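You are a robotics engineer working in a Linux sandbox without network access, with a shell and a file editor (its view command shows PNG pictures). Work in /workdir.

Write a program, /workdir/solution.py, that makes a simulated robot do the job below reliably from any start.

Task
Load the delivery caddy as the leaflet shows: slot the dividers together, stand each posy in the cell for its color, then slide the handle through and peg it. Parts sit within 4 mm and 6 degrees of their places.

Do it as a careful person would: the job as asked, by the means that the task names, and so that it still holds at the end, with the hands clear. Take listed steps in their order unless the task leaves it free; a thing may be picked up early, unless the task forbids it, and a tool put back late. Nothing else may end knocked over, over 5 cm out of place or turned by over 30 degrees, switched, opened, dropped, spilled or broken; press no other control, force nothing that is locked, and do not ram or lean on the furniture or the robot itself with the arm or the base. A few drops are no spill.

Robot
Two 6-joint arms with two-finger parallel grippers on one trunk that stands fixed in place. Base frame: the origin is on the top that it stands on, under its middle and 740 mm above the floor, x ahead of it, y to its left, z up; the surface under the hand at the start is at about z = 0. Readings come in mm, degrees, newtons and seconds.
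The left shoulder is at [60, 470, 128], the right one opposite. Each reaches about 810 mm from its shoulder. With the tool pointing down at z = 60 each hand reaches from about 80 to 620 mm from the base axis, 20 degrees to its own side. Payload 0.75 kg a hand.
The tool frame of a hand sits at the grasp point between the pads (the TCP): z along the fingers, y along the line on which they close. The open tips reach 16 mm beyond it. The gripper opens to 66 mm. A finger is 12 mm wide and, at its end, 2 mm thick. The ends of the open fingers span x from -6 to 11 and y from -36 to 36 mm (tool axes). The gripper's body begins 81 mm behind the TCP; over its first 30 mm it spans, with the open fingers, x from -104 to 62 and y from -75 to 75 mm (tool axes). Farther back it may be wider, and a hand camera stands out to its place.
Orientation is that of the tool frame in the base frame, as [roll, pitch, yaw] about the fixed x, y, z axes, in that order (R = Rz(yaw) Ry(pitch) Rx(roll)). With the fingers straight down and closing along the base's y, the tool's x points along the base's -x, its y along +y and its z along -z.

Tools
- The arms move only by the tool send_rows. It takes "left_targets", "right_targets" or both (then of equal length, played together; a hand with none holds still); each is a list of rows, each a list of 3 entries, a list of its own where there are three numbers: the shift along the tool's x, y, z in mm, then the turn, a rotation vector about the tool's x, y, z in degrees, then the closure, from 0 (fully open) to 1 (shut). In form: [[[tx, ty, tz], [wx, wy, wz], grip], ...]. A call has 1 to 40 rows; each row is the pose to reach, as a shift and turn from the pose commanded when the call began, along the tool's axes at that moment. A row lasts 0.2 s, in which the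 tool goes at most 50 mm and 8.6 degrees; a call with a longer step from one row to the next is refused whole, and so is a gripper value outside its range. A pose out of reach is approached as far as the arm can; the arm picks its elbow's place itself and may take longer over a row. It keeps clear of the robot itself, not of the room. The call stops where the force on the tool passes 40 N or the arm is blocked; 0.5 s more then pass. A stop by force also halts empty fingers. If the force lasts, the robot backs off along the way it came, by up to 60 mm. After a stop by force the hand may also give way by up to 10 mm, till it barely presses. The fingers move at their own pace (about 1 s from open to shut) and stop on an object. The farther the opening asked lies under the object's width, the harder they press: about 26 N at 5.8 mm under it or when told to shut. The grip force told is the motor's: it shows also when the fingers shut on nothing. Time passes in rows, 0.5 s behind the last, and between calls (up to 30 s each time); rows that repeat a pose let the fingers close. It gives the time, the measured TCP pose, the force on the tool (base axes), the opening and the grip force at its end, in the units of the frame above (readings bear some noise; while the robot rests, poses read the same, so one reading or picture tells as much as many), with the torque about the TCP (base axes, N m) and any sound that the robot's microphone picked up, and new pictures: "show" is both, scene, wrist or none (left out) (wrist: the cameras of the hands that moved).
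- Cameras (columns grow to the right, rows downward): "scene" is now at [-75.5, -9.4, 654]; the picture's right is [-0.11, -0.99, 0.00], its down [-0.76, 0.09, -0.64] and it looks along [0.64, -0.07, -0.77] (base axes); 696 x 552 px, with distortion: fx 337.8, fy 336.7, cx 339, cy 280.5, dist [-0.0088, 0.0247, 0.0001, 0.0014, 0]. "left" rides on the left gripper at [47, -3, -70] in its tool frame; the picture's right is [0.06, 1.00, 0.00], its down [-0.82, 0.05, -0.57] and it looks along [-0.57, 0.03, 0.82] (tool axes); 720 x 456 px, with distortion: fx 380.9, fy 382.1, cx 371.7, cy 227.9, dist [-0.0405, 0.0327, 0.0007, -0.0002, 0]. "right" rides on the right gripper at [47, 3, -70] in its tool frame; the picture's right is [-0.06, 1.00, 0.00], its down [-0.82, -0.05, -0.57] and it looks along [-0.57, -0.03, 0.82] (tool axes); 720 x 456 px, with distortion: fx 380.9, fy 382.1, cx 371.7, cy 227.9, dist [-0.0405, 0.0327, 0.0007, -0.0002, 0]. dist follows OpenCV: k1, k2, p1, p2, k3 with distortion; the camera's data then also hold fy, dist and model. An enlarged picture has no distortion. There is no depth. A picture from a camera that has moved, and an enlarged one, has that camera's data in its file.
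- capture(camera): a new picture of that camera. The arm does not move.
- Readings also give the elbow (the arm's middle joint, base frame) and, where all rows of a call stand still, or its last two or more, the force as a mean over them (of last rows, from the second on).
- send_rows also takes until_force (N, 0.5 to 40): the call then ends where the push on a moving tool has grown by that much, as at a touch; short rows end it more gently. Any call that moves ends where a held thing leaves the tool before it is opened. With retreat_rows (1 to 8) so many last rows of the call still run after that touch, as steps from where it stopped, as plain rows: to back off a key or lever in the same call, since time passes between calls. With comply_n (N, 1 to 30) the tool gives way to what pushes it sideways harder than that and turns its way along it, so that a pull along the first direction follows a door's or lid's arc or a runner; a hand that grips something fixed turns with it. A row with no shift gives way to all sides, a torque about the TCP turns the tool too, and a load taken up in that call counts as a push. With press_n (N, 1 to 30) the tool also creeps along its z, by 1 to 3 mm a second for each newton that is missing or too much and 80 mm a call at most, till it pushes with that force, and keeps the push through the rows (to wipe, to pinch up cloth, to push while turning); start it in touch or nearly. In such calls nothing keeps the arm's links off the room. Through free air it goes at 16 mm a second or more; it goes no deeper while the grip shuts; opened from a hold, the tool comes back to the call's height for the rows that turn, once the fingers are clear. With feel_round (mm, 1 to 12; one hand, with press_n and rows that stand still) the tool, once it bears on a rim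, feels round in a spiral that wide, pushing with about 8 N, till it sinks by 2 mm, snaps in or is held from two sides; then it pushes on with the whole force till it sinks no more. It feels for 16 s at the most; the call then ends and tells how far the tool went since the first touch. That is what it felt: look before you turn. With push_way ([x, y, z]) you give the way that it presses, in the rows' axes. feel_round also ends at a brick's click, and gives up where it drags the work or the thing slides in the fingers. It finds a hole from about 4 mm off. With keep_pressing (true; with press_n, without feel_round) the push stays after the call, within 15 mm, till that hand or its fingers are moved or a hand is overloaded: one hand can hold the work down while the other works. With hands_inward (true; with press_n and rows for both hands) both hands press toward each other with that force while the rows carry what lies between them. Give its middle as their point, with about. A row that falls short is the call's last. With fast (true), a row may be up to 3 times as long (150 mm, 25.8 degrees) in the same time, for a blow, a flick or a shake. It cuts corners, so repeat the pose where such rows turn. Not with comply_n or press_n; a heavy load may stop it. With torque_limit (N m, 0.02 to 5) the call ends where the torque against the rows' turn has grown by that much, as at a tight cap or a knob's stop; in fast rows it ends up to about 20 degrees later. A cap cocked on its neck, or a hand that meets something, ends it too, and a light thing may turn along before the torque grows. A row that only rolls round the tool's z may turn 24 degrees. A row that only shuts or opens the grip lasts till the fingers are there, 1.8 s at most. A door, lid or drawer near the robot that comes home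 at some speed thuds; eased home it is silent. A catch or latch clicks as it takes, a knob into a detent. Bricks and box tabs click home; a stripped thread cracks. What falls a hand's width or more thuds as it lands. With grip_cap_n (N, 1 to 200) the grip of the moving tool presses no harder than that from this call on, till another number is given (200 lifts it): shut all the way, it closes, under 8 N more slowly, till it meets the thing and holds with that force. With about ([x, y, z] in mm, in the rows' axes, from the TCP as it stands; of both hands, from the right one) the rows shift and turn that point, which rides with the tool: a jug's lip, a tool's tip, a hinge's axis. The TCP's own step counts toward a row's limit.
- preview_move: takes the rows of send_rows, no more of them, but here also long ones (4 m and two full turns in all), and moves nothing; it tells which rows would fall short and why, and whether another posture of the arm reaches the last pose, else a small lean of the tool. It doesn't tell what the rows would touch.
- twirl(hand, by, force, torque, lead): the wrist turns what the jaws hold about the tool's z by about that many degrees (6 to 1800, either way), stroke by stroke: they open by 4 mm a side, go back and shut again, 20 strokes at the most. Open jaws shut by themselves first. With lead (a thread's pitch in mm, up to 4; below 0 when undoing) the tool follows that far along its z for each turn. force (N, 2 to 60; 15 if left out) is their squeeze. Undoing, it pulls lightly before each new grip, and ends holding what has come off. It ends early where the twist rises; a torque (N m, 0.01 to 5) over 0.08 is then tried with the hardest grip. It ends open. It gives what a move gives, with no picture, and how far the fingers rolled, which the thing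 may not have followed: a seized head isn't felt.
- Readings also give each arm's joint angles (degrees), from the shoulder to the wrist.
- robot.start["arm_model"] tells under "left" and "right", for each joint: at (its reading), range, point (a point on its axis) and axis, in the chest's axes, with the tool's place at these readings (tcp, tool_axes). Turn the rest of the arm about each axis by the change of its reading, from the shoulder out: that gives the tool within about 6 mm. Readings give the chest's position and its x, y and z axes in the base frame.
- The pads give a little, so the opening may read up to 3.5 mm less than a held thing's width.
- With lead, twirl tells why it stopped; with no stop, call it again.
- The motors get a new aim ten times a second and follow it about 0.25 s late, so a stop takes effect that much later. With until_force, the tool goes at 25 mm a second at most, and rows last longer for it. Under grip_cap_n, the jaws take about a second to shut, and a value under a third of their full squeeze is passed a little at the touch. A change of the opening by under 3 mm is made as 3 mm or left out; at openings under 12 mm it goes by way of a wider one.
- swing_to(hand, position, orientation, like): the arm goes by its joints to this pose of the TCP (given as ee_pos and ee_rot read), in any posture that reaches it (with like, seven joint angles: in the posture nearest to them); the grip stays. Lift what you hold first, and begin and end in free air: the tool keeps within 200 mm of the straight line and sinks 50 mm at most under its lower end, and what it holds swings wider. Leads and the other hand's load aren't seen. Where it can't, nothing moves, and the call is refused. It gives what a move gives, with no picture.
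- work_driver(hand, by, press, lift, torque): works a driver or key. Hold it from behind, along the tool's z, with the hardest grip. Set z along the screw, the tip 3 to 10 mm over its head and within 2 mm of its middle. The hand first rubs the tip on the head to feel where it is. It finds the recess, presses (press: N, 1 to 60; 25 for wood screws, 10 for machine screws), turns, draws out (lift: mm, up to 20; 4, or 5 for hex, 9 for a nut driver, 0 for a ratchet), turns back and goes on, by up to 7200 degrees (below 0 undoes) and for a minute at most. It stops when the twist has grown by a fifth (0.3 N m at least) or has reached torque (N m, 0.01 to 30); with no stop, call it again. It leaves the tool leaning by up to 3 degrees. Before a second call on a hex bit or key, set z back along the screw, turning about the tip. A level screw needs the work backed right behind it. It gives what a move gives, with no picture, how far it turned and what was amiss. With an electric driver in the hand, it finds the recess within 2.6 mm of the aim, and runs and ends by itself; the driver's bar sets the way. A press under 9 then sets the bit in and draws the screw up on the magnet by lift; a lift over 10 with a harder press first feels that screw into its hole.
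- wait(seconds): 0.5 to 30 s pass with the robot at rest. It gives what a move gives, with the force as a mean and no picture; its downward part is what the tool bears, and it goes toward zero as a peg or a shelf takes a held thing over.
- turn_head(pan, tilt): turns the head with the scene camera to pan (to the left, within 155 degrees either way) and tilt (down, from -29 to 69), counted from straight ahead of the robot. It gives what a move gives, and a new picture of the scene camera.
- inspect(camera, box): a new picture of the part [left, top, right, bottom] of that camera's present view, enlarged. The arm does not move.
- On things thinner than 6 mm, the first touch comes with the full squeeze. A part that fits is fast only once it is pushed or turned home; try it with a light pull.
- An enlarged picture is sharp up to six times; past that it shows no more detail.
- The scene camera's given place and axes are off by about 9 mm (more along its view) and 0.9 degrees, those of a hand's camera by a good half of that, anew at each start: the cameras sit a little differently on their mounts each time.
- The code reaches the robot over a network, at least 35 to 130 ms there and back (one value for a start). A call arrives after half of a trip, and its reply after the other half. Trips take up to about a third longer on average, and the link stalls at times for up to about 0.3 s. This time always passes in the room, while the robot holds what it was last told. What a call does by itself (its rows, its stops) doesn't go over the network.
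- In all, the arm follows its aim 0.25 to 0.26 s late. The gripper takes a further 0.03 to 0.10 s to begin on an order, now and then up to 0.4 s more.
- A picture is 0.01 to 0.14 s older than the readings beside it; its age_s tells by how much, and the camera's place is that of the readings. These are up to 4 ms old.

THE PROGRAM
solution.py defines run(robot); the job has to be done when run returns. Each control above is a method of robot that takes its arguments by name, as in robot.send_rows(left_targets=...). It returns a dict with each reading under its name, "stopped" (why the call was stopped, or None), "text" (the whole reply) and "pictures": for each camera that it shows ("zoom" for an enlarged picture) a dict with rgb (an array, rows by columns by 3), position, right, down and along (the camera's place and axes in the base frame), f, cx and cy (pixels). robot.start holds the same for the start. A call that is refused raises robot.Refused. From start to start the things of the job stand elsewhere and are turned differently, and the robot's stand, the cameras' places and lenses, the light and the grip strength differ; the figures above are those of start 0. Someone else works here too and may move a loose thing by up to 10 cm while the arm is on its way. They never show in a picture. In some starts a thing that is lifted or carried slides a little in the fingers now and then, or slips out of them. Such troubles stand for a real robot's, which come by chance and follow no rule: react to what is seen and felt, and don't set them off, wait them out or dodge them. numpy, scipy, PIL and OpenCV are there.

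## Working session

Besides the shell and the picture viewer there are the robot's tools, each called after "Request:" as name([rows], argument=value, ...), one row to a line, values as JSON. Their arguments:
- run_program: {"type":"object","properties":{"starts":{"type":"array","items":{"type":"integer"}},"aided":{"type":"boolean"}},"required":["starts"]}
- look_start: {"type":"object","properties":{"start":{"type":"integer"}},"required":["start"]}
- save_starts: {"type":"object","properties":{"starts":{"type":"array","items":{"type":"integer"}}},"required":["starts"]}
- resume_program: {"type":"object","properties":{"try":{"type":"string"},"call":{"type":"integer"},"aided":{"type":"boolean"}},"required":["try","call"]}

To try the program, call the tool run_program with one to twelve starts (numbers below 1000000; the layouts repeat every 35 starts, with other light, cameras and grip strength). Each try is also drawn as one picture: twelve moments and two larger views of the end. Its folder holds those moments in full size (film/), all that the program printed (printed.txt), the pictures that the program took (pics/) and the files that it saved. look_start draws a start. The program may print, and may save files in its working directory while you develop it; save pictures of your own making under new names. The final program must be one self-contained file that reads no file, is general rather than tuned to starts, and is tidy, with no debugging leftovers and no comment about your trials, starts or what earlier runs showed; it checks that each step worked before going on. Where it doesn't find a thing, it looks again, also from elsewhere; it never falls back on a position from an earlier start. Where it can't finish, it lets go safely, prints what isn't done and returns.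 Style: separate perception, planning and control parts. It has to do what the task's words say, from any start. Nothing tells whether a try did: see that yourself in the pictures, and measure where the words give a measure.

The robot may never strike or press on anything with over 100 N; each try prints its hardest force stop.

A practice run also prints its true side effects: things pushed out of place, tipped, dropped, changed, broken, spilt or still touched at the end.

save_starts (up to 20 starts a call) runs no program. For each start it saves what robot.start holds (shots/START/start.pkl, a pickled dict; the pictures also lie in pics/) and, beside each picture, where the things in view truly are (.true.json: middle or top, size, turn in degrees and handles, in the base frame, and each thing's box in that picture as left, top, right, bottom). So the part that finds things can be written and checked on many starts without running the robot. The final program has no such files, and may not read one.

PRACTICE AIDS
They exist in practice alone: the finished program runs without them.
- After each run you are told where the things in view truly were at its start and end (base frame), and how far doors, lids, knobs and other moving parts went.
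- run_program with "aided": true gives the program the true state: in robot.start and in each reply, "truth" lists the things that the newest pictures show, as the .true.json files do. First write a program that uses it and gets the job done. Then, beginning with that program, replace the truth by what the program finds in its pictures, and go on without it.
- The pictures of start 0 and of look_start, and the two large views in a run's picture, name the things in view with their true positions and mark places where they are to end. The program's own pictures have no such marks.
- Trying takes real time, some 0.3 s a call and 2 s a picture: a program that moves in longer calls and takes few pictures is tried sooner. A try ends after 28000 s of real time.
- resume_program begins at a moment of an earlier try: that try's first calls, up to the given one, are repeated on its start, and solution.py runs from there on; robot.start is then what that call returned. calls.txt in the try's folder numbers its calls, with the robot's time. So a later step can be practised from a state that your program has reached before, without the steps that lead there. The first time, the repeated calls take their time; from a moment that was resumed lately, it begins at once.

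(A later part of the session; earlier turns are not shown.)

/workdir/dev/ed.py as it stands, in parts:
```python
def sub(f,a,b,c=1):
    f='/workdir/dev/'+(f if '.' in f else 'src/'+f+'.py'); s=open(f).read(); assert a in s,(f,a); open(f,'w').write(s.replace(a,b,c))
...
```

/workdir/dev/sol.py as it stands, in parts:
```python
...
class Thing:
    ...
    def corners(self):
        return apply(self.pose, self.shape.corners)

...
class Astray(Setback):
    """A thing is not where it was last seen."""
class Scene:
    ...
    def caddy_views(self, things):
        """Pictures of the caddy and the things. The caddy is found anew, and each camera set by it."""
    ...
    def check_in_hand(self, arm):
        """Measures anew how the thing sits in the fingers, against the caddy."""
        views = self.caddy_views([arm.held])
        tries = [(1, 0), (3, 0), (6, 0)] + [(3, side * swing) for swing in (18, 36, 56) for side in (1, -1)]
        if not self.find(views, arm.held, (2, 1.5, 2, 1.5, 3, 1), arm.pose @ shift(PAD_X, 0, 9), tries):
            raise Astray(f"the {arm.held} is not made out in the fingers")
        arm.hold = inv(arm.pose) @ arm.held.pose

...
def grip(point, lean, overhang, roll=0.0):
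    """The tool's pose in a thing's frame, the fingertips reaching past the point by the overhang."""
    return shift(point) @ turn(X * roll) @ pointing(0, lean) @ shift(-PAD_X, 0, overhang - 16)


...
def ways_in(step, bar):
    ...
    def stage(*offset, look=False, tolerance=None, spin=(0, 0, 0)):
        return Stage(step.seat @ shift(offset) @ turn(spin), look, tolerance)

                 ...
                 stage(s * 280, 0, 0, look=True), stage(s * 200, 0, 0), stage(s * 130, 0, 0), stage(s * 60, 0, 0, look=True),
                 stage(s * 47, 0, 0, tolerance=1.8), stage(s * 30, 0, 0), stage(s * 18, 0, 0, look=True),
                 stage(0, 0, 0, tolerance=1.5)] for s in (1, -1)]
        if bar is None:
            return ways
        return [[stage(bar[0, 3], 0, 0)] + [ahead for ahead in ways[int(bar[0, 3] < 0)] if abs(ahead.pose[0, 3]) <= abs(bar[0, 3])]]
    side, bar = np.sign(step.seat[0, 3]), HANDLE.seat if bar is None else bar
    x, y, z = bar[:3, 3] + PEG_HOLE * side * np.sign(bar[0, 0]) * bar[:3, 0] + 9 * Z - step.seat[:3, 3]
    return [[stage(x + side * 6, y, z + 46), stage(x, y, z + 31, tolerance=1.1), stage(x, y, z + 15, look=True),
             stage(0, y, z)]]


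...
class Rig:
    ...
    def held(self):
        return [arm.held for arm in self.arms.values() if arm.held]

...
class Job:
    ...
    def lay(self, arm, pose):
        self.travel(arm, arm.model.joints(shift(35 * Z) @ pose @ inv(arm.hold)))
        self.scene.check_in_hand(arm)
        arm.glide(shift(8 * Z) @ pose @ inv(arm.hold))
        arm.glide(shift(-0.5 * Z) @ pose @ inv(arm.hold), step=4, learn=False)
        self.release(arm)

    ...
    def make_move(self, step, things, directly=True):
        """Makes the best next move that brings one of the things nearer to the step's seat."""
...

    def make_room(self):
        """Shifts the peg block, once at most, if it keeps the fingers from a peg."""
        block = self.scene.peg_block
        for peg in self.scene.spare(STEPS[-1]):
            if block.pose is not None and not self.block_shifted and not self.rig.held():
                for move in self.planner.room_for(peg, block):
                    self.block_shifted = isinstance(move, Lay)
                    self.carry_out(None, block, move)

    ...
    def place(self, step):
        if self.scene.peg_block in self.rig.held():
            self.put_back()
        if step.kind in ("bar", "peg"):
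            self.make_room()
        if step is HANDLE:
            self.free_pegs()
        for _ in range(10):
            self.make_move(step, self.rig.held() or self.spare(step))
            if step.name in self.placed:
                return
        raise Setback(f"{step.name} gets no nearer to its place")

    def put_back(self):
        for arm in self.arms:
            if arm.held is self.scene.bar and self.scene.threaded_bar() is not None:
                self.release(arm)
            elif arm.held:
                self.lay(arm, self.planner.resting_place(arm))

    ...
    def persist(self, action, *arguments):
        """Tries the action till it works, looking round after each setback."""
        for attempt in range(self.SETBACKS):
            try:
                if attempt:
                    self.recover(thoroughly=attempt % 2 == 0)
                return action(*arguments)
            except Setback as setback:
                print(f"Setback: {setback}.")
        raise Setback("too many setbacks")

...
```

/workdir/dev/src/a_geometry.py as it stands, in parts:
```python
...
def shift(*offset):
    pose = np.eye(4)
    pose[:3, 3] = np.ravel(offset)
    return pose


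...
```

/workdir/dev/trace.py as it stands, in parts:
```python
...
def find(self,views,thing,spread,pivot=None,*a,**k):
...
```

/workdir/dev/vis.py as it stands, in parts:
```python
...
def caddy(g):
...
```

```bash
cd /workdir/dev; cat src/f_scene.py src/h_control.py
```

```text
# ======================================================================================
# Perception: keeping the picture of the scene up to date
# ======================================================================================
class Astray(Setback):
    """A thing is not where it was last seen."""


class Scene:
    """What is known about the things on the table."""

    def __init__(self, rig):
        self.rig, self.caddy, self.clutter, self.surveyed = rig, Thing("caddy"), Clutter(), False
        rack, self.peg_block, self.bar = Thing("rack"), Thing("peg block"), Thing("bar")
        self.kit = [self.caddy, rack, self.peg_block, self.bar, Thing("peg"), Thing("peg")]
        self.kit += [Thing("posy", colour=colour) for colour in BACK_ROW + FRONT_ROW]
        self.kit += [Thing(kind, carrier=rack, seat=seat) for kind, seat in PACKING]

    @property
    def things(self):
        return [t for t in self.kit if t.pose is not None]

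    def lost(self):
        return [t for t in self.kit if t.pose is None]

    def others(self, thing):
        return [t for t in self.things if t is not thing]

    def riders(self, carrier):
        return [t for t in self.kit if t.carrier is carrier]

    def on_table(self):
        return [t for t in self.things if t.carrier is None and t not in self.rig.held()]

    def spare(self, step):
        return [t for t in self.things if (t.kind, t.colour) == (step.kind, step.colour) and t.carrier is not self.caddy]

    def threaded_bar(self):
        """The bar's pose in the caddy's frame if it runs through a post's eye."""
        if self.bar.pose is not None and self.caddy.pose is not None:
            pose = inv(self.caddy.pose) @ self.bar.pose
            if (np.abs(pose - HANDLE.seat)[:3, 3] < (BAR_HALF + POST_OUTER, 20, 20)).all():
                return pose
        return None

    def move(self, thing, pose):
        """Notes a new pose, or None for an unknown one, for the thing and all that sits in it."""
        thing.pose = pose
        for rider in self.riders(thing):
            rider.pose = None if pose is None else pose @ rider.seat

    def loaded_shape(self, thing):
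        parts = [(np.eye(4), thing.shape)] + [(rider.seat, rider.shape) for rider in self.riders(thing)]
        if len(parts) == 1:
            return thing.shape
        return Shape(np.vstack([apply(seat, shape.edges) for seat, shape in parts]),
                     [apply(seat, piece) for seat, shape in parts for piece in shape.pieces], thing.shape.blocks, spacing=4.0)

    def level(self, view):
        """Corrects the scene camera's mount so that the caddy stands flat on the table."""
        guesses = Search(view).guesses("caddy", None, np.eye(4), [], 6)
        fit = max((locate([view], self.caddy.shape, pose, (9, 9, 9, 1, 1, 3)) for pose in guesses),
                  key=lambda f: f.merit, default=Fit(None))
        if fit.good():
            close = self.rig.look("scene", apply(fit.pose, self.caddy.shape.corners))
            fit = locate([close], self.caddy.shape, fit.pose, (6, 6, 6, 1, 1, 1))
        if not fit.good(0.75):
            raise Astray("the caddy is not in sight")
        self.move(self.caddy, flat_pose(*fit.pose[:2, 3], heading(fit.pose[:, 0])))
        self.rig.scene_mount = inv(view.told) @ self.caddy.pose @ inv(fit.pose) @ view.pose
        self.rig.place_view("scene", view)

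    def update(self, views, anew=False):
        """Forgets the things whose colours (or anew, whose edges) are missing from the views, and
        looks in them for all that have no known place."""
        searches = [Search(view) for view in views]
        for thing in self.on_table():
            seen = [search.colour_match(thing, self.others(thing)) for search in searches if search.resolves(thing.pose)]
            matches = [match for share, match in seen if share > (0.3 if self.riders(thing) else 0.7)]
            if matches and max(matches) < 0.25:
                self.move(thing, None)
            elif matches and anew:
                fit = locate(views, thing.shape, thing.pose, LOOKS[thing.kind].spread, self.others(thing))
                self.move(thing, fit.pose if fit.merit > LOOKS[thing.kind].quality else None)
        self.seek(searches)

    def seek_on_rack(self, searches, divider):
        """A divider that slips out as it is lifted falls back into its groove, or topples beside it."""
        rated = [(0.82, None)]
        for search, (z, roll) in itertools.product(searches, ((0, 0), (13, 90), (13, -90))):
            pose = divider.taken_from @ shift(z * Z) @ turn(roll * X)
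            fit = locate([search.view], divider.shape, pose, (5, 5, 1.5, 2, 2, 3), self.things)
            found = Thing(divider.kind, fit.pose)
            if fit.share > 0.4 and not any(overlap(found, other) for other in self.things if other.kind != "rack"):
                rated.append((fit.merit + 0.3 * search.colour_match(found, self.things)[1], fit.pose))
        self.move(divider, max(rated, key=lambda pair: pair[0])[1])

    def seek(self, searches):
        for thing in self.lost():
            if "divider" in thing.kind and thing.carrier is None and thing.taken_from is not None:
                self.seek_on_rack(searches, thing)
        for kind in 2 * list(LOOKS):        # what is found in the first round explains what it hides
            lost = [t for t in self.lost() if t.kind == kind and t.carrier is None]
            colours, rests = dict.fromkeys(t.colour for t in lost), LOOKS[kind].rests[:1 + self.surveyed]
            rated = [pair for search in searches if lost
                     for pair in search.finds(kind, self.loaded_shape(lost[0]), colours, rests, self.things)]
            for _, found in sorted(rated, key=lambda pair: -pair[0]):
                thing = next((t for t in lost if t.colour == found.colour and t.pose is None), None)
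                if thing and not any(overlap(found, other) for other in self.things):
                    self.move(thing, found.pose)

    def survey(self):
        """Takes in the whole table; the arms have to be out of the way."""
        view = self.rig.panorama()
        if not self.surveyed:
            self.level(view)
        self.update([view], anew=self.surveyed)
        self.clutter.carve(view, self.things)
        self.surveyed = True

    def glance(self):
        """Checks by their colours that the things in sight are still in their places."""
        search = Search(self.rig.look("scene"))
        for thing in self.on_table():
            share, match = search.colour_match(thing, self.others(thing))
            if share > 0.7 and match < 0.15:
                raise Astray(f"the {thing} has been moved")

    def forget(self, thing):
        self.move(thing.carrier or thing, None)

    def find(self, views, thing, spread, pivot=None, tries=((1, 0), (3, 0)), quality=0.56):
        """Fits the thing near where it should be, and if that fails, farther around. Each try
        widens the spread by a factor, and swings the thing by an angle about the pivot's y."""
        fits = []
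        for factor, swing in tries:
            pose = pivot @ turn(swing * Y) @ inv(pivot) @ thing.pose if swing else thing.pose
            fits.append(locate(views, thing.shape, pose, np.multiply(spread, factor), self.others(thing), pivot))
            if fits[-1].good(quality + 0.15, max(30, fits[0].count)):
                break
        fits = [fit for fit in fits if fit.good(quality, max(30, fits[0].count))]
        if fits:
            self.move(thing, max(fits, key=lambda fit: fit.merit).pose)
        return bool(fits)

    def check_before_grasp(self, arm, thing):
        """Measures a thing anew; the camera of the hand that is about to take it has the last word."""
        views = [self.rig.look(arm.hand, thing.corners), self.rig.look("scene", thing.corners, 60)]
        spin = 5 if isinstance(thing.shape, TurnedShape) else 1
        if not self.find(views, thing, (3, 3, 1, 0.3, 0.3, spin)):
            self.forget(thing)
            raise Astray(f"the {thing} is not where it was expected")
        self.find(views[:1], thing, (1, 1, 1, 0.2, 0.2, spin / 3), tries=[(1, 0)])

    def check_caddy(self, view=None):
        """Measures the caddy anew, and tells how far it has moved."""
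        before = self.caddy.corners
        if not self.find([view or self.rig.look("scene", before)], self.caddy, (2.5, 2.5, 0, 0, 0, 0.8), quality=0.68):
            self.forget(self.caddy)
            raise Astray("the caddy has been moved")
        return norm(self.caddy.corners - before, axis=1).max()

    def caddy_views(self, things):
        """Pictures of the caddy and the things. The caddy is found anew, and each camera set by it."""
        corners = np.vstack([t.corners for t in [self.caddy] + things])
        views = [self.rig.look(camera, corners) for camera in ("scene",) + HANDS]
        self.check_caddy(views[0])
        for view in views[1:]:
            fit = camera_from_caddy(view, self.caddy, (1, 1, 1, 0.3, 0.3, 0.3), self.others(self.caddy))
            if fit.good(0.6, 80):
                view.pose = fit.pose
        return views

    def check_in_hand(self, arm):
        """Measures anew how the thing sits in the fingers, against the caddy."""
        views = self.caddy_views([arm.held])
        tries = [(1, 0), (3, 0), (6, 0)] + [(3, side * swing) for swing in (18, 36, 56) for side in (1, -1)]
        if not self.find(views, arm.held, (2, 1.5, 2, 1.5, 3, 1), arm.pose @ shift(PAD_X, 0, 9), tries):
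            raise Astray(f"the {arm.held} is not made out in the fingers")
        arm.hold = inv(arm.pose) @ arm.held.pose

    def check_seat(self, views, thing, step):
        """Measures a thing that was let go in the caddy, and tells whether it sits in its place."""
        if not self.find(views, thing, (1.5, 1.5, 1.5, 1, 1, 1)):
            thing.carrier = thing.pose = None
            return False
        thing.seat = inv(self.caddy.pose) @ thing.pose
        off = inv(step.seat) @ thing.seat
        middle = (thing.shape.low + thing.shape.high) / 2
        axes = [2] if isinstance(thing.shape, TurnedShape) else [0, 2]
        seated = norm(apply(off, middle) - middle) < 3.5 and np.abs(off[axes, axes]).min() > np.cos(np.radians(5))
        thing.carrier = self.caddy if seated else None
        return seated


def overlap(thing, other):
    inner = np.vstack([points for _, weight, points in LOOKS[thing.kind].marks if weight > 0])
    return other.shape.distance(apply(inv(other.pose) @ thing.pose, inner)).min() < 0


# ======================================================================================
# Control
# ======================================================================================
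class Stopped(Setback):
    """The robot ended a call early."""


class Arm:
    """Drives one arm along joint paths, allowing for the friction and the sag of its joints."""

    ROW_SHIFT, ROW_TURN, ROWS = 49.0, 8.5, 40
    BEARING = 20.0              # a force, in newtons, that is more than the joints' friction

    def __init__(self, rig, hand):
        self.rig, self.hand = rig, hand
        self.command = self.read_pose()
        self.model = ArmModel(hand, inv(self.command) @ told_pose(rig.robot.start["pictures"][hand]))
        self.closure = 0.0
        self.load = np.zeros(6)         # lasting part of the command's offset, per joint
        self.wander = np.zeros(6)       # passing part
        self.held, self.hold = None, None   # the thing in the fingers and its pose in the tool's frame
        self.standoff = 0.0             # how far the hand backs away from that thing
        self.stops = []                 # joint readings at which the arm did not get on
        self.in_step = False            # whether self.command is known to be the robot's own

    def read_pose(self):
        pose = shift(self.rig.readings[self.hand + "_ee_pos"])
        pose[:3, :3] = Rotation.from_euler("xyz", self.rig.readings[self.hand + "_ee_rot"], degrees=True).as_matrix()
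        return pose

    @property
    def q(self):
        coarse = np.delete(self.rig.readings[self.hand + "_joint angles"], 2)
        fine = self.model.solve(self.read_pose())
        return 0.7 * fine + 0.3 * coarse if np.all(np.abs(fine - coarse) < 1) else coarse

    @property
    def pose(self):
        return self.model.tool(self.q)

    @property
    def opening(self):
        return self.rig.readings[self.hand + "_opening"]

    def parts(self):
        return self.model.parts(self.q, self.opening)

    def send(self, commands, **options):
        """Plays commanded poses as rows, dividing steps that are too long for one."""
        poses = []
        for before, after in zip([self.command] + list(commands), commands):
            step = twist_of(inv(before) @ after)
            n = int(max(norm(step[:3]) / self.ROW_SHIFT, norm(step[3:]) / self.ROW_TURN)) + 1
            poses += list(between(before, after, np.arange(1, n + 1) / n))
        for first in range(0, len(poses), self.ROWS):
            part = np.array(poses[first:first + self.ROWS])
            rows = [[t[:3].tolist(), t[3:].tolist(), self.closure] for t in twist_of(inv(self.command) @ part).round(4)]
            reply = self.rig.call("send_rows", **{self.hand + "_targets": rows}, **options)
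            self.command = part[-1]
            stopped = reply["stopped"] or ("out of reach" if "out of reach" in reply["text"] else None)
            if stopped:
                self.rig.call("wait", seconds=0.6)      # fingers that have lost their thing take that long to shut
                self.command, self.in_step = self.model.chain(self.q + self.model.friction(self.q)[0])[2], False
            if self.held and self.opening < 1.2:
                thing, self.held = self.held, None
                thing.pose = None
                raise Stopped(f"the {thing} slipped out of the {self.hand} hand")
            if stopped:
                self.stops.append(self.q)
                raise Stopped(f"the {self.hand} arm stopped: {stopped}")

    def resynchronise(self):
        """Gives the arm an absolute command where it is; only in free air."""
        self.command = self.model.chain(self.q + self.model.friction(self.q)[0])[2]
        self.rig.call("swing_to", hand=self.hand, position=self.command[:3, 3].tolist(),
                      orientation=Rotation.from_matrix(self.command[:3, :3]).as_euler("xyz", degrees=True).tolist(),
                      like=list(self.rig.readings[self.hand + "_joint angles"]))
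        self.in_step = True

    def follow(self, path, rest=0, learn=True):
        """Moves through joint readings, one a row. Each joint is commanded at the edge of its
        friction band on the side that it goes to; what is left over at the end is learnt."""
        start, path = self.q, np.atleast_2d(path)
        if np.isnan(path).any():
            raise Setback(f"a pose is out of the {self.hand} arm's reach")
        way = np.clip(np.diff(np.vstack([start, path]), axis=0) / 0.04, -1, 1)
        middle, half = self.model.friction(path)
        wander = np.outer(0.88 ** np.arange(1, len(path) + 1), self.wander)
        commands = list(self.model.chain(path + middle + way * half + self.load + wander)[2])
        self.wander = wander[-1]
        self.send(commands + commands[-1:] * rest)
        if learn:
            short = np.clip(path[-1] - self.q, -1.5, 1.5)
            self.wander = self.wander + 0.7 * short
            self.load = np.clip(self.load + 0.08 * short, -0.6, 0.6)

    def travel(self, legs):
        """Goes along the legs of a route, easing into and out of each; slowly where the arm is stretched out."""
        rows = []
        for leg in legs:
            tools = self.model.tool(leg)
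            steps = twist_of(inv(tools[:-1]) @ tools[1:])
            pace = np.maximum(norm(steps[:, :3], axis=1) / 38, norm(steps[:, 3:], axis=1) / 7.5) * (1.3 if self.held else 1)
            pace *= np.interp(leg[1:, 2], (35, 50), (2.5, 1))
            done = np.r_[0, np.cumsum(pace + 1e-9)]
            speed = np.convolve(np.ones(int(done[-1]) + 1), (0.25, 0.4, 0.25, 0.08, 0.02))
            rows += list(np.array([np.interp(np.cumsum(speed) / speed.sum() * done[-1], done, q) for q in leg.T]).T)
        self.follow(rows)

    def glide(self, pose, step=12.0, spin=5.0, rest=0, learn=True):
        """Moves the tool straight to the pose; slowly near the shoulder, where the arm is stiff."""
        gap = twist_of(inv(self.pose) @ pose)
        step = min(step, max(2.5, (norm(pose[:2, 3] - self.model.shoulder[:2]) / 85) ** 2))
        n = int(max(norm(gap[:3]) / step, norm(gap[3:]) / spin)) + 1
        self.follow(self.model.joints(between(self.pose, pose, np.arange(1, n + 1) / n)), rest, learn)

    def settle(self, pose, tolerance, points, tries):
        """Corrects till the points of the tool's frame are within the tolerance of where the pose
        has them, or till the hand bears on something."""
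        for _ in range(tries):
            off = np.abs(apply(self.pose, points) - apply(pose, points)).max()
            if off <= tolerance and norm(turn_of(inv(self.pose) @ pose)) < 1.2:
                return
            self.glide(pose)
            if norm(self.rig.readings[self.hand + "_wrist_force"]) > self.BEARING:
                return

    def wiggle(self, pose, way, radius):
        """Circles round the pose, across the way, so that what the hand pushes can find its opening."""
        across = np.linalg.svd([way])[2][1:]
        angles, radii = np.arange(17) * np.pi / 4, radius * np.interp(np.arange(17), (0, 5, 14, 16), (0.4, 1, 1, 0))
        offsets = radii[:, None] * np.c_[np.cos(angles), np.sin(angles)] @ across
        self.follow(self.model.joints(np.array([shift(offset) @ pose for offset in offsets])), learn=False)

    def rest(self):
        self.send([self.command])

    def open_on_the_way(self, opening):
        self.closure = float(np.clip(1 - opening / FULL_OPENING, 0, 1))

    def set_opening(self, opening, **options):
        self.open_on_the_way(opening)
        self.send([self.command] * 2, **options)


class Rig:
    """The robot: its latest readings, its arms and its cameras."""

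    def __init__(self, robot):
        self.robot, self.readings = robot, robot.start
        self.arms = {hand: Arm(self, hand) for hand in HANDS}
        self.scene_mount = np.eye(4)
        self.lenses = {name: View(p, told_pose(p)) for name, p in robot.start["pictures"].items()}

    def call(self, name, **arguments):
        try:
            reply = getattr(self.robot, name)(**arguments)
        except self.robot.Refused as refusal:
            raise Setback(f"the robot refused: {refusal}") from refusal
        if "left_ee_pos" in reply:
            self.readings = reply
            for arm in self.arms.values():
                if arm.held:
                    arm.held.pose = arm.pose @ arm.hold
        return reply

    def held(self):
        return [arm.held for arm in self.arms.values() if arm.held]

    def other(self, arm):
        return next(a for a in self.arms.values() if a is not arm)

    def place_view(self, camera, view):
        """Gives the view its true pose and marks what the robot hides in it."""
        if camera == "scene":
            view.pose = view.told @ self.scene_mount
        else:
            model = self.arms[camera].model
            view.pose = model.tool(model.joints_of_picture(view.told)) @ model.camera
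        return view

    def fixtures(self):
        return [Thing("pole", np.eye(4), shape=CAMERA_POLE)] + [arm.model.foot() for arm in self.arms.values()]

    def mask_robot(self, view):
        parts = self.fixtures()
        for arm in self.arms.values():
            for part in arm.parts():
                near = norm(part.position - view.eye) < 120
                if part.kind == "finger" and arm.held and not near:
                    view.fingers.append(part)
                elif part.kind != "hand" or not near:
                    parts.append(part)
        for part in parts:
            distance = max(norm(part.position - view.eye), 60)
            for piece in part.shape.pieces:
                view.cover(apply(part.pose, piece), (1.5 if distance < 150 else 3) * view.focal[0] / distance, view.blind)
        return view

    def lens(self, camera, q=None):
        """A view that tells where the camera sees things now, or would with its arm at these joints."""
        lens, arm = self.lenses[camera], self.arms.get(camera)
        lens.pose = arm.model.tool(arm.q if q is None else q) @ arm.model.camera if arm else lens.told @ self.scene_mount
        return lens

    def look(self, camera, points=None, border=12.0):
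        """A picture from the camera; with points, enlarged to them and a border (mm) round them."""
        lens = self.lens(camera)
        picture = None
        if points is not None and lens.depth(points).min() > 20:
            pixels, rim = lens.project(points), border * lens.focal[0] / lens.depth(points).mean()
            low, high = np.clip(pixels.min(0) - rim, 0, lens.size), np.clip(pixels.max(0) + rim, 0, lens.size)
            part = max(((high - low) / lens.size).max(), 1 / 6 if camera == "scene" else 1 / 3)
            if part < 0.85:
                low = np.clip((low + high - part * lens.size) / 2, 0, (1 - part) * lens.size)
                box = np.rint(np.r_[low, low + part * lens.size]).astype(int).tolist()
                picture = self.call("inspect", camera=camera, box=box)["pictures"]["zoom"]
        if picture is None:
            picture = self.call("capture", camera=camera)["pictures"][camera]
        return self.mask_robot(self.place_view(camera, View(picture, None)))

    def panorama(self, columns=3, rows=2):
        """One sharp view of the whole working area, joined from enlarged pictures."""
        lens = self.lens("scene")
        area = lens.project([(x, y, z) for x, reach, z in ((-40, 380, 0), (130, 600, 0), (700, 600, 200)) for y in (reach, -reach)])
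        low, high = np.clip(area.min(0), 0, lens.size), np.clip(area.max(0), 0, lens.size)
        tile = lens.size * ((high - low) / (columns, rows) / lens.size).max() * 1.06
        corners = itertools.product(np.linspace(low[0], high[0] - tile[0], columns), np.linspace(low[1], high[1] - tile[1], rows))
        pictures = [self.call("inspect", camera="scene", box=np.rint(np.r_[c, c + tile]).astype(int).tolist())["pictures"]["zoom"]
                    for c in corners]
        f = 900.0
        cx, cy = (lens.centre - low - 4) * f / lens.focal
        size = ((high - low - 8) * f / lens.focal).astype(int)
        rgb = np.zeros((*size[::-1], 3), np.uint8)
        for p in pictures:
            k = f / p["f"]
            warp = np.array([[k, 0, cx - 0.5 - k * (p["cx"] - 0.5)], [0, k, cy - 0.5 - k * (p["cy"] - 0.5)]])
            part = cv2.warpAffine(np.asarray(p["rgb"]), warp, size, flags=cv2.INTER_CUBIC, borderMode=cv2.BORDER_REPLICATE)
            inside = cv2.warpAffine(np.ones(np.shape(p["rgb"])[:2], np.uint8), warp, size, flags=cv2.INTER_NEAREST) > 0
            shared = inside & rgb.any(2)
            gain = (rgb[shared].sum(0) + 1.0) / (part[shared].sum(0) + 1.0)
            rgb[inside] = np.clip(part[inside] * gain + 0.5, 0, 255)
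        return self.mask_robot(self.place_view("scene", View({**pictures[0], "rgb": rgb, "f": f, "cx": cx, "cy": cy}, None)))

    def aim_head(self, pan, tilt):
        picture = self.call("turn_head", pan=pan, tilt=tilt)["pictures"]["scene"]
        self.lenses["scene"] = View(picture, told_pose(picture))
```

```bash
cd /workdir/dev; cat src/b_kit.py; cat ed.py; cat build.py; cat tr.py; cat fin.py
```

```text
# ======================================================================================
# The kit. The caddy's frame has x along it to the robot's right and y across it, away.
# ======================================================================================
FLOOR = 10.0                    # top of the caddy's floor
RIM = 57.0                      # top of its long walls
POST_INNER, POST_OUTER, POST_TOP = 126.0, 136.0, 174.0
PITCH = 63.0                    # from one short divider to the next
ROW = 31.5                      # from the long divider to the middle of a cell
HANDLE_HEIGHT = 152.0
DIVIDER_HEIGHT = 44.0
BAR_HALF, PEG_HOLE = 168.0, 146.0
SHANK = 26.0
POSY_HEIGHT = 124.0


def caddy_shape():
    edges, pieces, blocks = [], [cuboid(-136, 136, -70, 70, 0, FLOOR)], [block(-136, 136, -70, 70, 0, FLOOR)]
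    outline = [(70, 2), (70, RIM), (20, 77), (20, 168), (14, POST_TOP)]
    eye = 9.75
    low, high = HANDLE_HEIGHT - eye, HANDLE_HEIGHT + eye
    for s in (1, -1):
        a, b = s * POST_INNER, s * POST_OUTER
        edges += prism_edges(prism(mirrored(outline), 0, a, b)) + prism_edges(cuboid(a, b, -eye, eye, low, high))
        pieces += [prism(mirrored(outline[:3]), 0, a, b), prism(mirrored([(20, high)] + outline[3:]), 0, a, b),
                   cuboid(a, b, -20, 20, 50, low), cuboid(a, b, eye, 20, 50, 168), cuboid(a, b, -eye, -20, 50, 168),
                   cuboid(-136, 136, s * 62, s * 70, 0, RIM - 0.5)]
        edges += [((-126, s * y, z), (126, s * y, z)) for y, z in ((70, 2), (70, RIM - 0.5), (62, RIM - 0.5), (62, FLOOR))]
        edges += [((a, -62, FLOOR), (a, 62, FLOOR))] + [((a, y, FLOOR), (a, y, RIM)) for y in (62, -62)]
        blocks += [block(a, b, -20, 20, 0, POST_TOP), block(a, b, -70, 70, 0, 66), block(a, b, -45, 45, 0, 77),
                   block(-136, 136, s * 62, s * 70, 0, RIM)]
    return Shape(edges, pieces, blocks)


def divider_shape(half, notches, up):
    """Its frame is in the middle of the lower edge, x along it. Notches open upward or downward."""
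    notched = [(x + dx, z) for x in notches
               for dx, z in ((-4.6, 44), (-2.6, 40), (-2.6, 22), (2.6, 22), (2.6, 40), (4.6, 44))]
    outline = [(x, z if up else 44 - z) for x, z in [(half, 0), (-half, 0), (-half, 44)] + notched + [(half, 44)]]
    cuts = [-half - 2.6] + list(notches) + [half + 2.6]
    pieces = [cuboid(a + 2.6, b - 2.6, -2, 2, 0, 44) for a, b in zip(cuts, cuts[1:])]
    pieces.append(cuboid(-half, half, -2, 2, 0 if up else 44, 22))
    balls = [(x, 0, z, 2) for x in np.linspace(2 - half, half - 2, int(half / 6)) for z in (2, 22, 42)]
    return Shape(prism_edges(prism(outline, 1, -2, 2)), pieces, [block(-half, half, -2, 2, 0, 44)], balls, 2.0)


def bar_shape():
    """Its frame is in its middle, x along it, z along the peg holes."""
    body, tips = (prism(mirrored([(r, -r), (r, r)]), 0, -x, x) for r, x in ((9, BAR_HALF - 9), (6, BAR_HALF)))
    edges = prism_edges(body)[8:] + prism_edges(tips)[:8] + list(zip(body, tips))
    for x, z in itertools.product((PEG_HOLE, -PEG_HOLE), (9, -9)):
        edges += ring_edges(circle(5.3, z) + x * X)
    balls = [(x, y, z, 3) for x in np.linspace(-165, 165, 25) for y in (6, -6) for z in (6, -6)]
    return Shape(edges, [np.vstack([body, tips])], [block(-BAR_HALF, BAR_HALF, -9, 9, -9, 9)], balls)


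def peg_shape():
    """Its frame is under the head; the shank points along -z."""
    head, shank = [(7.9, 0), (7.9, 18.7), (6.4, 20)], [(2.1, -SHANK), (3.9, 5.4 - SHANK), (3.9, 0)]
    return TurnedShape([(0, -SHANK), *shank, *head, (0, 20)], head[:1], [head, shank],
                       [drum(8, 0, 20), drum(4, -SHANK, 0)],
                       [(0, 0, 12, 8), (0, 0, 8, 8), (0, 0, -6, 4), (0, 0, -14, 4), (0, 0, -22, 4)], 1.0)


def posy_shape():
    """Its frame is under the vase."""
    body, neck = [(25.5, 0), (26, 3), (26, 43.3), (14, 60.7)], [(14, 60.7), (14, 77.7)]
    lip, rose = [(14, 77.7), (16, 82)], [(14, 82), (21, 100), (22, 114), (15, POSY_HEIGHT)]
    balls = [(0, 0, 27, 26), (0, 0, 66, 16), (0, 0, 103, 21)] + [(*p, 8) for z in (8, 37) for p in circle(18, z, 10)]
    return TurnedShape([(0, 0), *body, *lip, (0, 82)], lip[1:], [body, neck, lip, rose],
                       [drum(26, 0, 46), drum(19, 0, 54), drum(16, 0, 88), globe(21, 104)], balls, 2.0)


def rack_shape():
    """Its frame is on the table under its middle, x along the grooves."""
    rails = [(38.6, 49.5), (2.6, 33.4), (-33.4, -2.6), (-49.5, -38.6)]
    boxes = [(-135, 135, a, b, 6, 16) for a, b in rails] + [(-135, 135, -49.5, 49.5, 0, 6)]
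    pieces = [cuboid(*box) for box in boxes]
    return Shape([e for p in pieces for e in prism_edges(p)], pieces, [block(*box) for box in boxes], spacing=5.0)


def peg_block_shape():
    box = (-45, 45, -17, 17, 0, 34)
    holes = [edge for x in (24, -24) for edge in ring_edges(circle(5, 34, 12) + x * X)]
    return Shape(prism_edges(cuboid(*box)) + holes, [cuboid(*box)], [block(*box)], fill(box, 5, 25))


SHAPES = {"caddy": caddy_shape(), "long divider": divider_shape(125.5, (-PITCH, 0, PITCH), True),
          "short divider": divider_shape(61.5, (0,), False), "bar": bar_shape(), "peg": peg_shape(),
          "posy": posy_shape(), "rack": rack_shape(), "peg block": peg_block_shape()}
PACKING = [("long divider", shift(0, 36, 6))] + [("short divider", shift(x, y, 6)) for x, y in ((-75, 0), (75, 0), (0, -36))]

BACK_ROW = ("yellow", "pink", "white", "purple")        # from left to right, as on the leaflet
FRONT_ROW = ("pink", "white", "purple", "yellow")

Step = namedtuple("Step", "name kind colour seat")
HANDLE = Step("the handle", "bar", None, shift(0, 0, HANDLE_HEIGHT))
STEPS = (
    [Step("the long divider", "long divider", None, shift(0, 0, FLOOR))]
    + [Step(f"the {name} short divider", "short divider", None, flat_pose(x, 0, 90, FLOOR))
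       for name, x in (("right", PITCH), ("middle", 0), ("left", -PITCH))]
    + [Step(f"the {colours[i]} posy of the {name} row", "posy", colours[i], shift((i - 1.5) * PITCH, y, FLOOR))
       for name, colours, y in (("back", BACK_ROW, ROW), ("front", FRONT_ROW, -ROW)) for i in (0, 1, 3, 2)]
    + [HANDLE]
    + [Step(f"the {name} peg", "peg", None, shift(x, 0, HANDLE_HEIGHT + 8.3))
       for name, x in (("left", -PEG_HOLE), ("right", PEG_HOLE))])


class Thing:
    """Something on the table or in a hand, with the pose in which it was last seen, if any."""

    def __init__(self, kind, pose=None, colour=None, shape=None, carrier=None, seat=None):
        self.kind, self.pose, self.colour = kind, pose, colour
        self.shape = shape or SHAPES[kind]
        self.carrier, self.seat = carrier, seat     # the rack or caddy that it sits in, and its pose there
        self.taken_from = None                      # the pose in which it rested when it was last picked up

    @property
    def position(self):
        return self.pose[:3, 3]

    @property
    def corners(self):
        return apply(self.pose, self.shape.corners)

    def __str__(self):
        return f"{self.colour} {self.kind}" if self.colour else self.kind
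def sub(f,a,b,c=1):
    f='/workdir/dev/'+(f if '.' in f else 'src/'+f+'.py'); s=open(f).read(); assert a in s,(f,a); open(f,'w').write(s.replace(a,b,c))
def cut(f,a,b,new):
    """replace from the start of a up to the start of b (None: the end)"""
    f='/workdir/dev/'+(f if '.' in f else 'src/'+f+'.py'); s=open(f).read(); i=s.index(a); j=len(s) if b is None else s.index(b,i+1); open(f,'w').write(s[:i]+new+s[j:])
import glob,sys
src=''.join(open(f).read() for f in sorted(glob.glob('/workdir/dev/src/*.py')))
open('/workdir/dev/sol.py','w').write(src)
extra=''.join('\n\n'+open(f).read() for f in sys.argv[1:])
open('/workdir/solution.py','w').write(src+extra)
"""truth of bar and pegs in the caddy's frame: tr.py RUN from to"""
import sys,pickle,numpy as np
T=pickle.load(open(f'/workdir/runs/{sys.argv[1]}/truths.pkl','rb')); last=None
for k,t,tr,ee in T:
    if int(sys.argv[2])<=k<=int(sys.argv[3]) and tr[0]['name']=='delivery caddy':
        c=np.array(tr[0]['centre'])*[1,1,0]; y=np.radians(tr[0]['yaw']-180*(tr[0]['yaw']>0)); R=np.array([[np.cos(y),np.sin(y),0],[-np.sin(y),np.cos(y),0],[0,0,1]])
        s=str(tr[0]['centre'][:2])+str(tr[0]['yaw'])+' '+' '.join(x['name'][7:]+str((R@(np.array(x['centre'])-c)).round(1).tolist()) for x in tr if 'handle' in x['name'] and x['centre'][2]>100)
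        if s!=last: print(k,s)
        last=s
"""final offsets from truth: python3 fin.py PATTERN"""
import sys,glob,pickle,re,numpy as np
np.set_printoptions(precision=1,suppress=True,linewidth=200)
for f in sorted(sum([glob.glob(f'/workdir/runs/{p}/truths.pkl') for p in sys.argv[1:]],[])):
    T=pickle.load(open(f,'rb'))
    tr=next(t[2] for t in T[::-1] if len(t[2])==16)
    c=np.array(tr[0]['centre']); y=np.radians(tr[0]['yaw']); ax=np.array([np.cos(y),np.sin(y),0])
    if ax[1]>0: ax=-ax
    L=open(f.replace('truths.pkl','out.txt')).read().split('\n')
    i=[k for k,l in enumerate(L) if 'seat the handle' in l]
    if not i: continue
    i=i[-1]; pl=[l for l in L[:i] if 'plan bar' in l][-1].split()
    st=[re.search(r'\[(.*?)\]',l)[1].split()[0] for l in L[:i] if l.startswith('   stage')][-2:]
    fd=[re.search(r'd \[(.*?)\]',l)[1].split()[0] for l in L[:i] if l.startswith('   find bar')][-1:]
    off=[round(float((np.array(t['centre'])-c)@ax),1) for t in tr[-3:]]
    print(f.split('/')[3],pl[-4],off,'stage',st,'d',fd,L[i].split('handle')[1])
```

```bash
cd /workdir/dev; cat > _e.py <<'EOF'
from ed import *
sub('g_plan','''    return [[stage(x + side * 6, y, z + 46), stage(x, y, z + 31, tolerance=1.1), stage(x, y, z + 15, look=True),
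             stage(0, y, z)]]''','''    # With its tip in the hole the peg draws the bar along, so that its head comes down clear of the post.
    return [[stage(x + side * 6, y, z + 46), stage(x, y, z + 31, tolerance=1.1), stage(x, y, z + 17),
             stage(side * 1.2, y, z + 17, look=True), stage(0, y, z)]]''')
EOF
python3 _e.py; grep -n "peg" ../runs/028_start425/out.txt | tail -60 | cut -c1-190; python3 tr.py 028_start425 0 2000 | tail -42 | cut -c1-200
```

```text
212:   find peg block q0.88 n121 d [-0.3 -0.5  0.8 -0.  -0.  -0.1]  o 71
213:   find peg block q0.81 n47 d [ 0.   0.1  0.3 -0.   0.  -0. ]  o 72
215:   find peg block q0.94 n188 d [-0.4 -0.4  0.8 -0.3  0.  -0.3]  o 73
237:== the left peg t 723.0 real 778 call 516
238:  plan peg [158. 353.   8.] 3.5 Pick left lean 80 at -11 (0.3s) call 516
239:  plan peg [182. 399.   8.] 2.3 Pick left lean 60 at -9 (0.3s) call 516
240:   find peg q0.99 n149 d [ 0.1 -0.3  0.   0.   0.   0.4]  o 81
241:   find peg q0.99 n138 d [-0.   0.  -0.1 -0.  -0.  -0. ]  o 82
243:  plan peg [183. 399.  29.] 1.3 Insert left  (0.0s) call 526
244:   find peg q0.90 n256 d [ 1.   0.4  0.1  0.7 -0.6 -0.6]  o 83
246:   find peg q0.92 n182 d [-0.6 -0.5  0.2  0.5  0.2 -0.4]  o 84
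248:   WIGGLE peg 2.0 lag 8.8 call 538
252:   find peg q0.88 n176 d [ 1.6 -1.9  7.1 -5.3 -1.2  0. ]  o 86
253:   seat the left peg False [1.9 1.1 7.1] mid [2.2 1.2 7.1] tilt 5.5
254:Setback: the left peg is not in its place.
257:== the left peg t 764.6 real 848 call 552
258:  plan peg [158. 353.   8.] 1.6 Pick left lean 70 at -10 (0.2s) call 552
259:  plan peg [318. 301. 167.] 1.6 Pick left lean 70 at -10 (0.3s) call 552
260:   find peg q0.90 n272 d [-0.2 -0.3  0.2  0.  -0.   0. ]  o 87
261:   find peg q0.91 n128 d [-0.1  0.1 -0.3 -0.   0.   0.4]  o 88
263:  plan peg [156. 354.  30.] 1.1 Insert left  (0.0s) call 561
264:   find peg q0.91 n254 d [-0.8 -0.2 -0.4  0.1  0.1 -0.1]  o 89
266:   WIGGLE peg 2.0 lag 10.2 call 569
267:   WIGGLE peg 3.5 lag 7.6 call 570
268:Setback: the peg does not go in.
272:== the left peg t 821.5 real 930 call 589
273:  plan peg [198. 470. 293.] 3.1 Insert left  (3.0s) call 589
274:   find peg q0.90 n209 d [-6.4  0.2 -1.9  0.6 27.7 -0.8]  o 90
275:  plan peg [320. 312. 212.] 4.3 Insert left  (2.9s) call 594
276:   find peg q0.85 n166 d [ 0.3  0.1 -0.3  0.1  0.4  0.3]  o 91
277:   WIGGLE peg 2.0 lag 7.6 call 600
283:== the left peg t 852.5 real 981 call 611
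284:  plan peg [322. 306. 203.] 6.3 Lay left  (3.6s) call 611
285:   find peg q0.80 n47 d [-17.2  -1.1  -5.3   0.7  14.4   2.2]  o 92
286:  plan peg [176.  71.  21.] 3.5 Pick left lean 80 at -12 (7.9s) call 620
287:  plan peg [315. 297. 166.] 4.1 Pick left lean 70 at -12 (0.3s) call 620
288:   find peg q0.80 n129 d [  7.7 -10.5  -9.1  -0.3   0.3   7.7]  o 93
289:   find peg q0.91 n124 d [ 0.2  0.1 -0.4  0.  -0.   0.1]  o 94
291:  plan peg [183.  61.  35.] 3.6 Insert left  (2.9s) call 630
292:   find peg q0.85 n179 d [-1.7  0.5  4.1 -0.2  0.2 -0.5]  o 95
293:   WIGGLE peg 2.0 lag 4.5 call 636
301:== the left peg t 935.5 real 1089 call 658
302:  plan peg [220. 470. 292.] 5.3 Insert left  (3.2s) call 658
303:   find peg q0.72 n70 d [  8.  -10.7 -23.5   1.    1.4  -0.3]  o 96
304:  plan peg [340. 321. 215.] inf NoneType None  (3.5s) call 663
305:   NOT FOUND peg [(0.0, 0), (0.06, 4), (0.16, 8), (0.25, 4), (0.21, 9), (0.0, 0), (0.26, 11), (0.57, 8), (0.21, 12)] call 667 o 97 
306:Setback: the peg is not made out in the fingers.
309:== the left peg t 963.8 real 1130 call 675
310:  plan peg [183.  59.  45.] inf NoneType None  (3.2s) call 675
311:   NOT FOUND peg [(0.15, 4), (0.64, 9), (0.3, 14), (0.62, 10), (0.26, 10), (0.55, 6), (0.19, 10), (1.0, 11), (0.12, 9)] call 678 o 98 
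312:Setback: the peg is not made out in the fingers.
316:== the left peg t 988.5 real 1166 call 695
317:  plan peg [211. 461. 313.] inf NoneType None  (3.7s) call 695
318:   NOT FOUND peg [(0.0, 0), (0.33, 13), (0.0, 0), (0.0, 0), (0.22, 12), (0.0, 0), (0.18, 12), (0.0, 0), (0.27, 21)] call 699 o 99 
319:Setback: the peg is not made out in the fingers.
321:   NOT FOUND peg [(0.05, 1), (0.17, 12), (0.0, 0), (0.0, 0), (0.3, 11), (0.0, 0), (0.41, 14), (0.0, 0), (0.46, 17)] call 702 o 100 
322:Not done: the left peg, the right peg
540 [319.0, 159.0]-88.0 bar[4.0, -0.1, 151.0] peg[-143.1, 1.0, 164.0]
562 [319.0, 159.0]-88.0 bar[4.0, 0.9, 152.0] peg[-142.9, 4.0, 165.0] peg[-148.1, -0.8, 202.0]
566 [319.0, 159.0]-88.0 bar[4.0, 0.9, 152.0] peg[-142.9, 4.0, 166.0] peg[-148.1, 0.2, 202.0]
567 [319.0, 159.0]-88.0 bar[4.0, 0.9, 152.0] peg[-142.9, 4.0, 165.0] peg[-145.2, -1.9, 190.0]
568 [320.0, 159.0]-88.0 bar[3.0, -0.1, 152.0] peg[-142.9, 4.0, 166.0] peg[-147.1, -0.9, 189.0]
569 [321.0, 159.0]-88.0 bar[3.0, 0.9, 153.0] peg[-142.9, 5.0, 166.0] peg[-147.1, 0.1, 189.0]
570 [320.0, 159.0]-88.0 bar[3.0, -0.1, 152.0] peg[-143.9, 4.0, 163.0] peg[-146.2, -2.9, 187.0]
571 [320.0, 159.0]-88.0 bar[2.0, 0.9, 152.0] peg[-144.0, 3.0, 160.0] peg[-147.2, -2.9, 184.0]
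572 [320.0, 159.0]-88.0 bar[2.0, -0.1, 151.0] peg[-144.0, 2.0, 157.0] peg[-150.1, -0.8, 194.0]
573 [320.0, 159.0]-88.0 bar[2.0, -0.1, 151.0] peg[-144.0, 2.0, 157.0] peg[-156.1, -1.6, 208.0]
582 [320.0, 159.0]-88.0 bar[2.0, -0.1, 151.0] peg[-144.0, 2.0, 157.0] peg[-315.2, -115.1, 300.0]
583 [320.0, 159.0]-88.0 bar[2.0, -0.1, 151.0] peg[-144.0, 2.0, 157.0] peg[-315.2, -115.1, 301.0]
590 [320.0, 159.0]-88.0 bar[2.0, -0.1, 151.0] peg[-144.0, 2.0, 157.0] peg[-315.2, -115.1, 302.0]
591 [320.0, 159.0]-88.0 bar[2.0, -0.1, 151.0] peg[-144.0, 2.0, 157.0] peg[-156.0, 3.4, 210.0]
592 [320.0, 159.0]-88.0 bar[2.0, -0.1, 151.0] peg[-144.0, 2.0, 157.0] peg[-156.0, 3.4, 209.0]
595 [320.0, 159.0]-88.0 bar[1.0, -0.0, 151.0] peg[-145.0, 3.1, 157.0] peg[-149.0, 2.2, 203.0]
599 [320.0, 159.0]-88.0 bar[1.0, -0.0, 151.0] peg[-145.0, 3.1, 157.0] peg[-148.0, 3.2, 203.0]
600 [320.0, 159.0]-88.0 bar[1.0, -0.0, 152.0] peg[-145.0, 3.1, 157.0] peg[-144.0, 3.0, 203.0]
601 [320.0, 159.0]-88.0 bar[0.0, 1.0, 151.0] peg[-146.0, 2.1, 157.0] peg[-152.0, 2.3, 200.0]
603 [320.0, 159.0]-88.0 bar[0.0, 1.0, 151.0] peg[-146.0, 2.1, 157.0] peg[-155.9, 4.4, 215.0]
604 [320.0, 159.0]-88.0 bar[0.0, 1.0, 151.0] peg[-146.0, 2.1, 157.0] peg[-155.9, 4.4, 216.0]
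612 [320.0, 159.0]-88.0 bar[0.0, 1.0, 151.0] peg[-146.0, 2.1, 157.0] peg[-155.9, 4.4, 217.0]
613 [320.0, 159.0]-88.0 bar[0.0, 1.0, 151.0] peg[-146.0, 2.1, 157.0]
631 [320.0, 159.0]-88.0 bar[0.0, 0.0, 151.0] peg[-146.0, 3.1, 157.0] peg[-144.0, 2.0, 203.0]
635 [320.0, 159.0]-88.0 bar[0.0, 0.0, 151.0] peg[-146.0, 3.1, 157.0] peg[-147.1, 1.1, 204.0]
636 [320.0, 159.0]-88.0 bar[0.0, 0.0, 151.0] peg[-146.0, 3.1, 157.0] peg[-141.0, 2.9, 203.0]
637 [320.0, 159.0]-88.0 bar[0.0, 0.0, 151.0] peg[-145.0, 2.1, 157.0] peg[-142.0, 3.0, 203.0]
638 [320.0, 159.0]-88.0 bar[0.0, 0.0, 151.0] peg[-145.0, 3.1, 157.0] peg[-142.0, 3.0, 203.0]
640 [320.0, 159.0]-88.0 bar[0.0, 0.0, 151.0] peg[-145.0, 3.1, 157.0] peg[-142.0, 3.0, 218.0]
641 [320.0, 159.0]-88.0 bar[0.0, 0.0, 151.0] peg[-145.0, 3.1, 157.0] peg[-148.0, 2.2, 234.0]
645 [320.0, 159.0]-88.0 bar[0.0, 0.0, 151.0] peg[-145.0, 3.1, 157.0] peg[-148.0, 2.2, 235.0]
650 [320.0, 159.0]-88.0 bar[0.0, 0.0, 151.0] peg[-145.0, 3.1, 157.0] peg[-149.0, 2.2, 235.0]
651 [320.0, 159.0]-88.0 bar[0.0, 0.0, 151.0] peg[-145.0, 3.1, 157.0] peg[-314.5, -124.1, 296.0]
659 [320.0, 159.0]-88.0 bar[0.0, 0.0, 151.0] peg[-145.0, 3.1, 157.0] peg[-314.5, -124.1, 297.0]
660 [320.0, 159.0]-88.0 bar[0.0, 0.0, 151.0] peg[-145.0, 3.1, 157.0] peg[-149.0, 3.2, 233.0]
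664 [320.0, 159.0]-88.0 bar[0.0, 0.0, 151.0] peg[-145.0, 3.1, 157.0]
688 [320.0, 159.0]-88.0 bar[0.0, 0.0, 151.0] peg[-145.0, 3.1, 157.0] peg[101.5, -158.6, 142.0]
689 [320.0, 159.0]-88.0 bar[0.0, 0.0, 151.0] peg[-145.0, 3.1, 157.0] peg[-315.5, -124.1, 294.0]
694 [320.0, 159.0]-88.0 bar[0.0, 0.0, 151.0] peg[-145.0, 3.1, 157.0] peg[-315.6, -125.1, 294.0]
696 [320.0, 159.0]-88.0 bar[0.0, 0.0, 151.0] peg[-145.0, 3.1, 157.0]
703 [320.0, 159.0]-88.0 bar[0.0, 0.0, 151.0] peg[-145.0, 3.1, 157.0] peg[102.6, -157.7, 143.0]
704 [320.0, 159.0]-88.0 bar[0.0, 0.0, 151.0] peg[-145.0, 3.1, 157.0] peg[-314.5, -124.1, 294.0]
```

```bash
cd /workdir/dev; cat > _e.py <<'EOF'
from ed import *
sub('f_scene','''class Scene:
''','''class Unseen(Setback):
    """The cameras do not make out a thing in the fingers."""


class Scene:
''')
sub('f_scene','raise Astray(f"the {arm.held} is not made out','raise Unseen(f"the {arm.held} is not made out')
sub('i_job','''shift(35 * Z) @ pose @ inv(arm.hold)))
        self.scene.check_in_hand(arm)
''','''shift(35 * Z) @ pose @ inv(arm.hold)))
        with suppress(Unseen):
            self.scene.check_in_hand(arm)
''')
sub('i_job','''    def make_room(self):''','''    def candidates(self, step):
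        """The things to choose from for the step. One that is lodged above the table has to go first."""
        spare = self.spare(step)
        lodged = [t for t in spare if t.taken_from is not None and t.corners[:, 2].min() > 5]
        seat = (self.scene.caddy.pose @ step.seat)[:3, 3]
        return sorted(lodged, key=lambda t: norm(t.position - seat))[:1] or spare

    def make_room(self):''')
sub('i_job','self.make_move(step, self.rig.held() or self.spare(step))','self.make_move(step, self.rig.held() or self.candidates(step))')
sub('i_job','''        """Tries the action till it works, looking round after each setback."""''','''        """Tries the action till it works, looking round after each setback; after three, with a fresh grip."""''')
sub('i_job','''thoroughly=attempt % 2 == 0)
''','''thoroughly=attempt % 2 == 0)
                if attempt == 3:
                    self.put_back()
''')
EOF
python3 _e.py; grep -n "corners" src/a_geometry.py; python3 build.py dbg.py trace.py; cd ..; python3 -c "import solution"; cat dev/dbg.py | head -120
```

```text
89:def prism_edges(corners):
90:    n = len(corners) // 2
91:    rims = [(corners[k + i], corners[k + (i + 1) % n]) for k in (0, n) for i in range(n)]
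92:    return rims + [(corners[i], corners[i + n]) for i in range(n)]
122:        self.corners = np.vstack(pieces)
154:    of (radius, z). The cameras see its outline, and the rims at the sharp corners of its contour."""
import sys,pickle,time,traceback
np.set_printoptions(precision=2,suppress=True,linewidth=200)
_n=[0]
def overlay(views,shape,pose,others=(),tag=''):
    ims=[]
    for v in views:
        im=cv2.convertScaleAbs(v.rgb,alpha=min(2.5,115/v.rgb[v.blind==0].mean()) if (v.blind==0).any() else 1)[...,::-1].copy(); o=Outline(v,shape,pose,pose,others)
        im[cv2.morphologyEx(v.blind,cv2.MORPH_GRADIENT,np.ones((2,2)))>0]=(255,0,255)
        for p in np.rint(o.pixels).astype(int): im[p[1]:p[1]+2,p[0]:p[0]+2]=(0,255,0)
        ims.append(im)
    H=max(i.shape[0] for i in ims)
    _n[0]+=1; cv2.imwrite(f'o{_n[0]:03d}_{tag}.jpg',np.hstack([np.pad(i,((0,H-i.shape[0]),(0,0),(0,0))) for i in ims])); return _n[0]
KIND={'delivery caddy':'caddy','handle bar':'bar','handle peg':'peg','table posy':'posy','long divider':'long divider','short divider':'short divider'}
def truth_pose(t):
    k=KIND[t['name']]; yaw=t['yaw']; c=t['centre']
    if k=='caddy' and yaw>0: yaw-=180
    if k=='peg': return flat_pose(c[0],c[1],yaw+90,8)@turn(Y*-90)@shift(0,0,3)
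    return flat_pose(c[0],c[1],yaw,{'bar':9,'long divider':6,'short divider':6}.get(k,0))
def jmove(arm,pose):
    q0,q1=arm.q,arm.model.joints(pose); arm.travel([q0+np.outer(np.linspace(0,1,50),q1-q0)])
def say(a,t=''):
    r=a.rig.readings; h=a.hand; print(t,r['time_s'],h,a.pose[:3,3].round(1),'F',r[h+'_wrist_force'],'o',r[h+'_opening'],r[h+'_grasp_force'],r['stopped'] or '',r.get('sound',''))
def save_view(v,name,**k):
    pickle.dump(dict(png=cv2.imencode('.png',v.rgb)[1],blind=cv2.imencode('.png',v.blind)[1],pose=v.pose,told=v.told,focal=v.focal,centre=v.centre,dist=v.dist,**k),open(name,'wb'))
def load_view(name):
    d=pickle.load(open(name,'rb')); T=d['told']
    v=View(dict(rgb=cv2.imdecode(d['png'],-1),position=T[:3,3],right=T[:3,0],down=T[:3,1],along=T[:3,2],f=d['focal'][0],fy=d['focal'][1],cx=d['centre'][0]+.5,cy=d['centre'][1]+.5,dist=d['dist']),d['pose'])
    v.blind=cv2.imdecode(d['blind'],-1); return v,d
def angle_between(a, b):
    return np.degrees(np.arccos(np.clip(unit(a) @ unit(b), -1, 1)))
```

```bash
cd /workdir/dev; cat > _e.py <<'EOF'
from ed import *
sub('f_scene','''        views = self.caddy_views([arm.held])
        tries = [(1, 0), (3, 0), (6, 0)] + [(3, side * swing) for swing in (18, 36, 56) for side in (1, -1)]
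        if not self.find(views, arm.held,''','''        views = [] if self.caddy.pose is None else self.caddy_views([arm.held])
        tries = [(1, 0), (3, 0), (6, 0)] + [(3, side * swing) for swing in (18, 36, 56) for side in (1, -1)]
        if not views or not self.find(views, arm.held,''')
EOF
python3 _e.py; python3 build.py dbg.py trace.py; cd ..; python3 -c "import solution"
```

```text
(no output)
```

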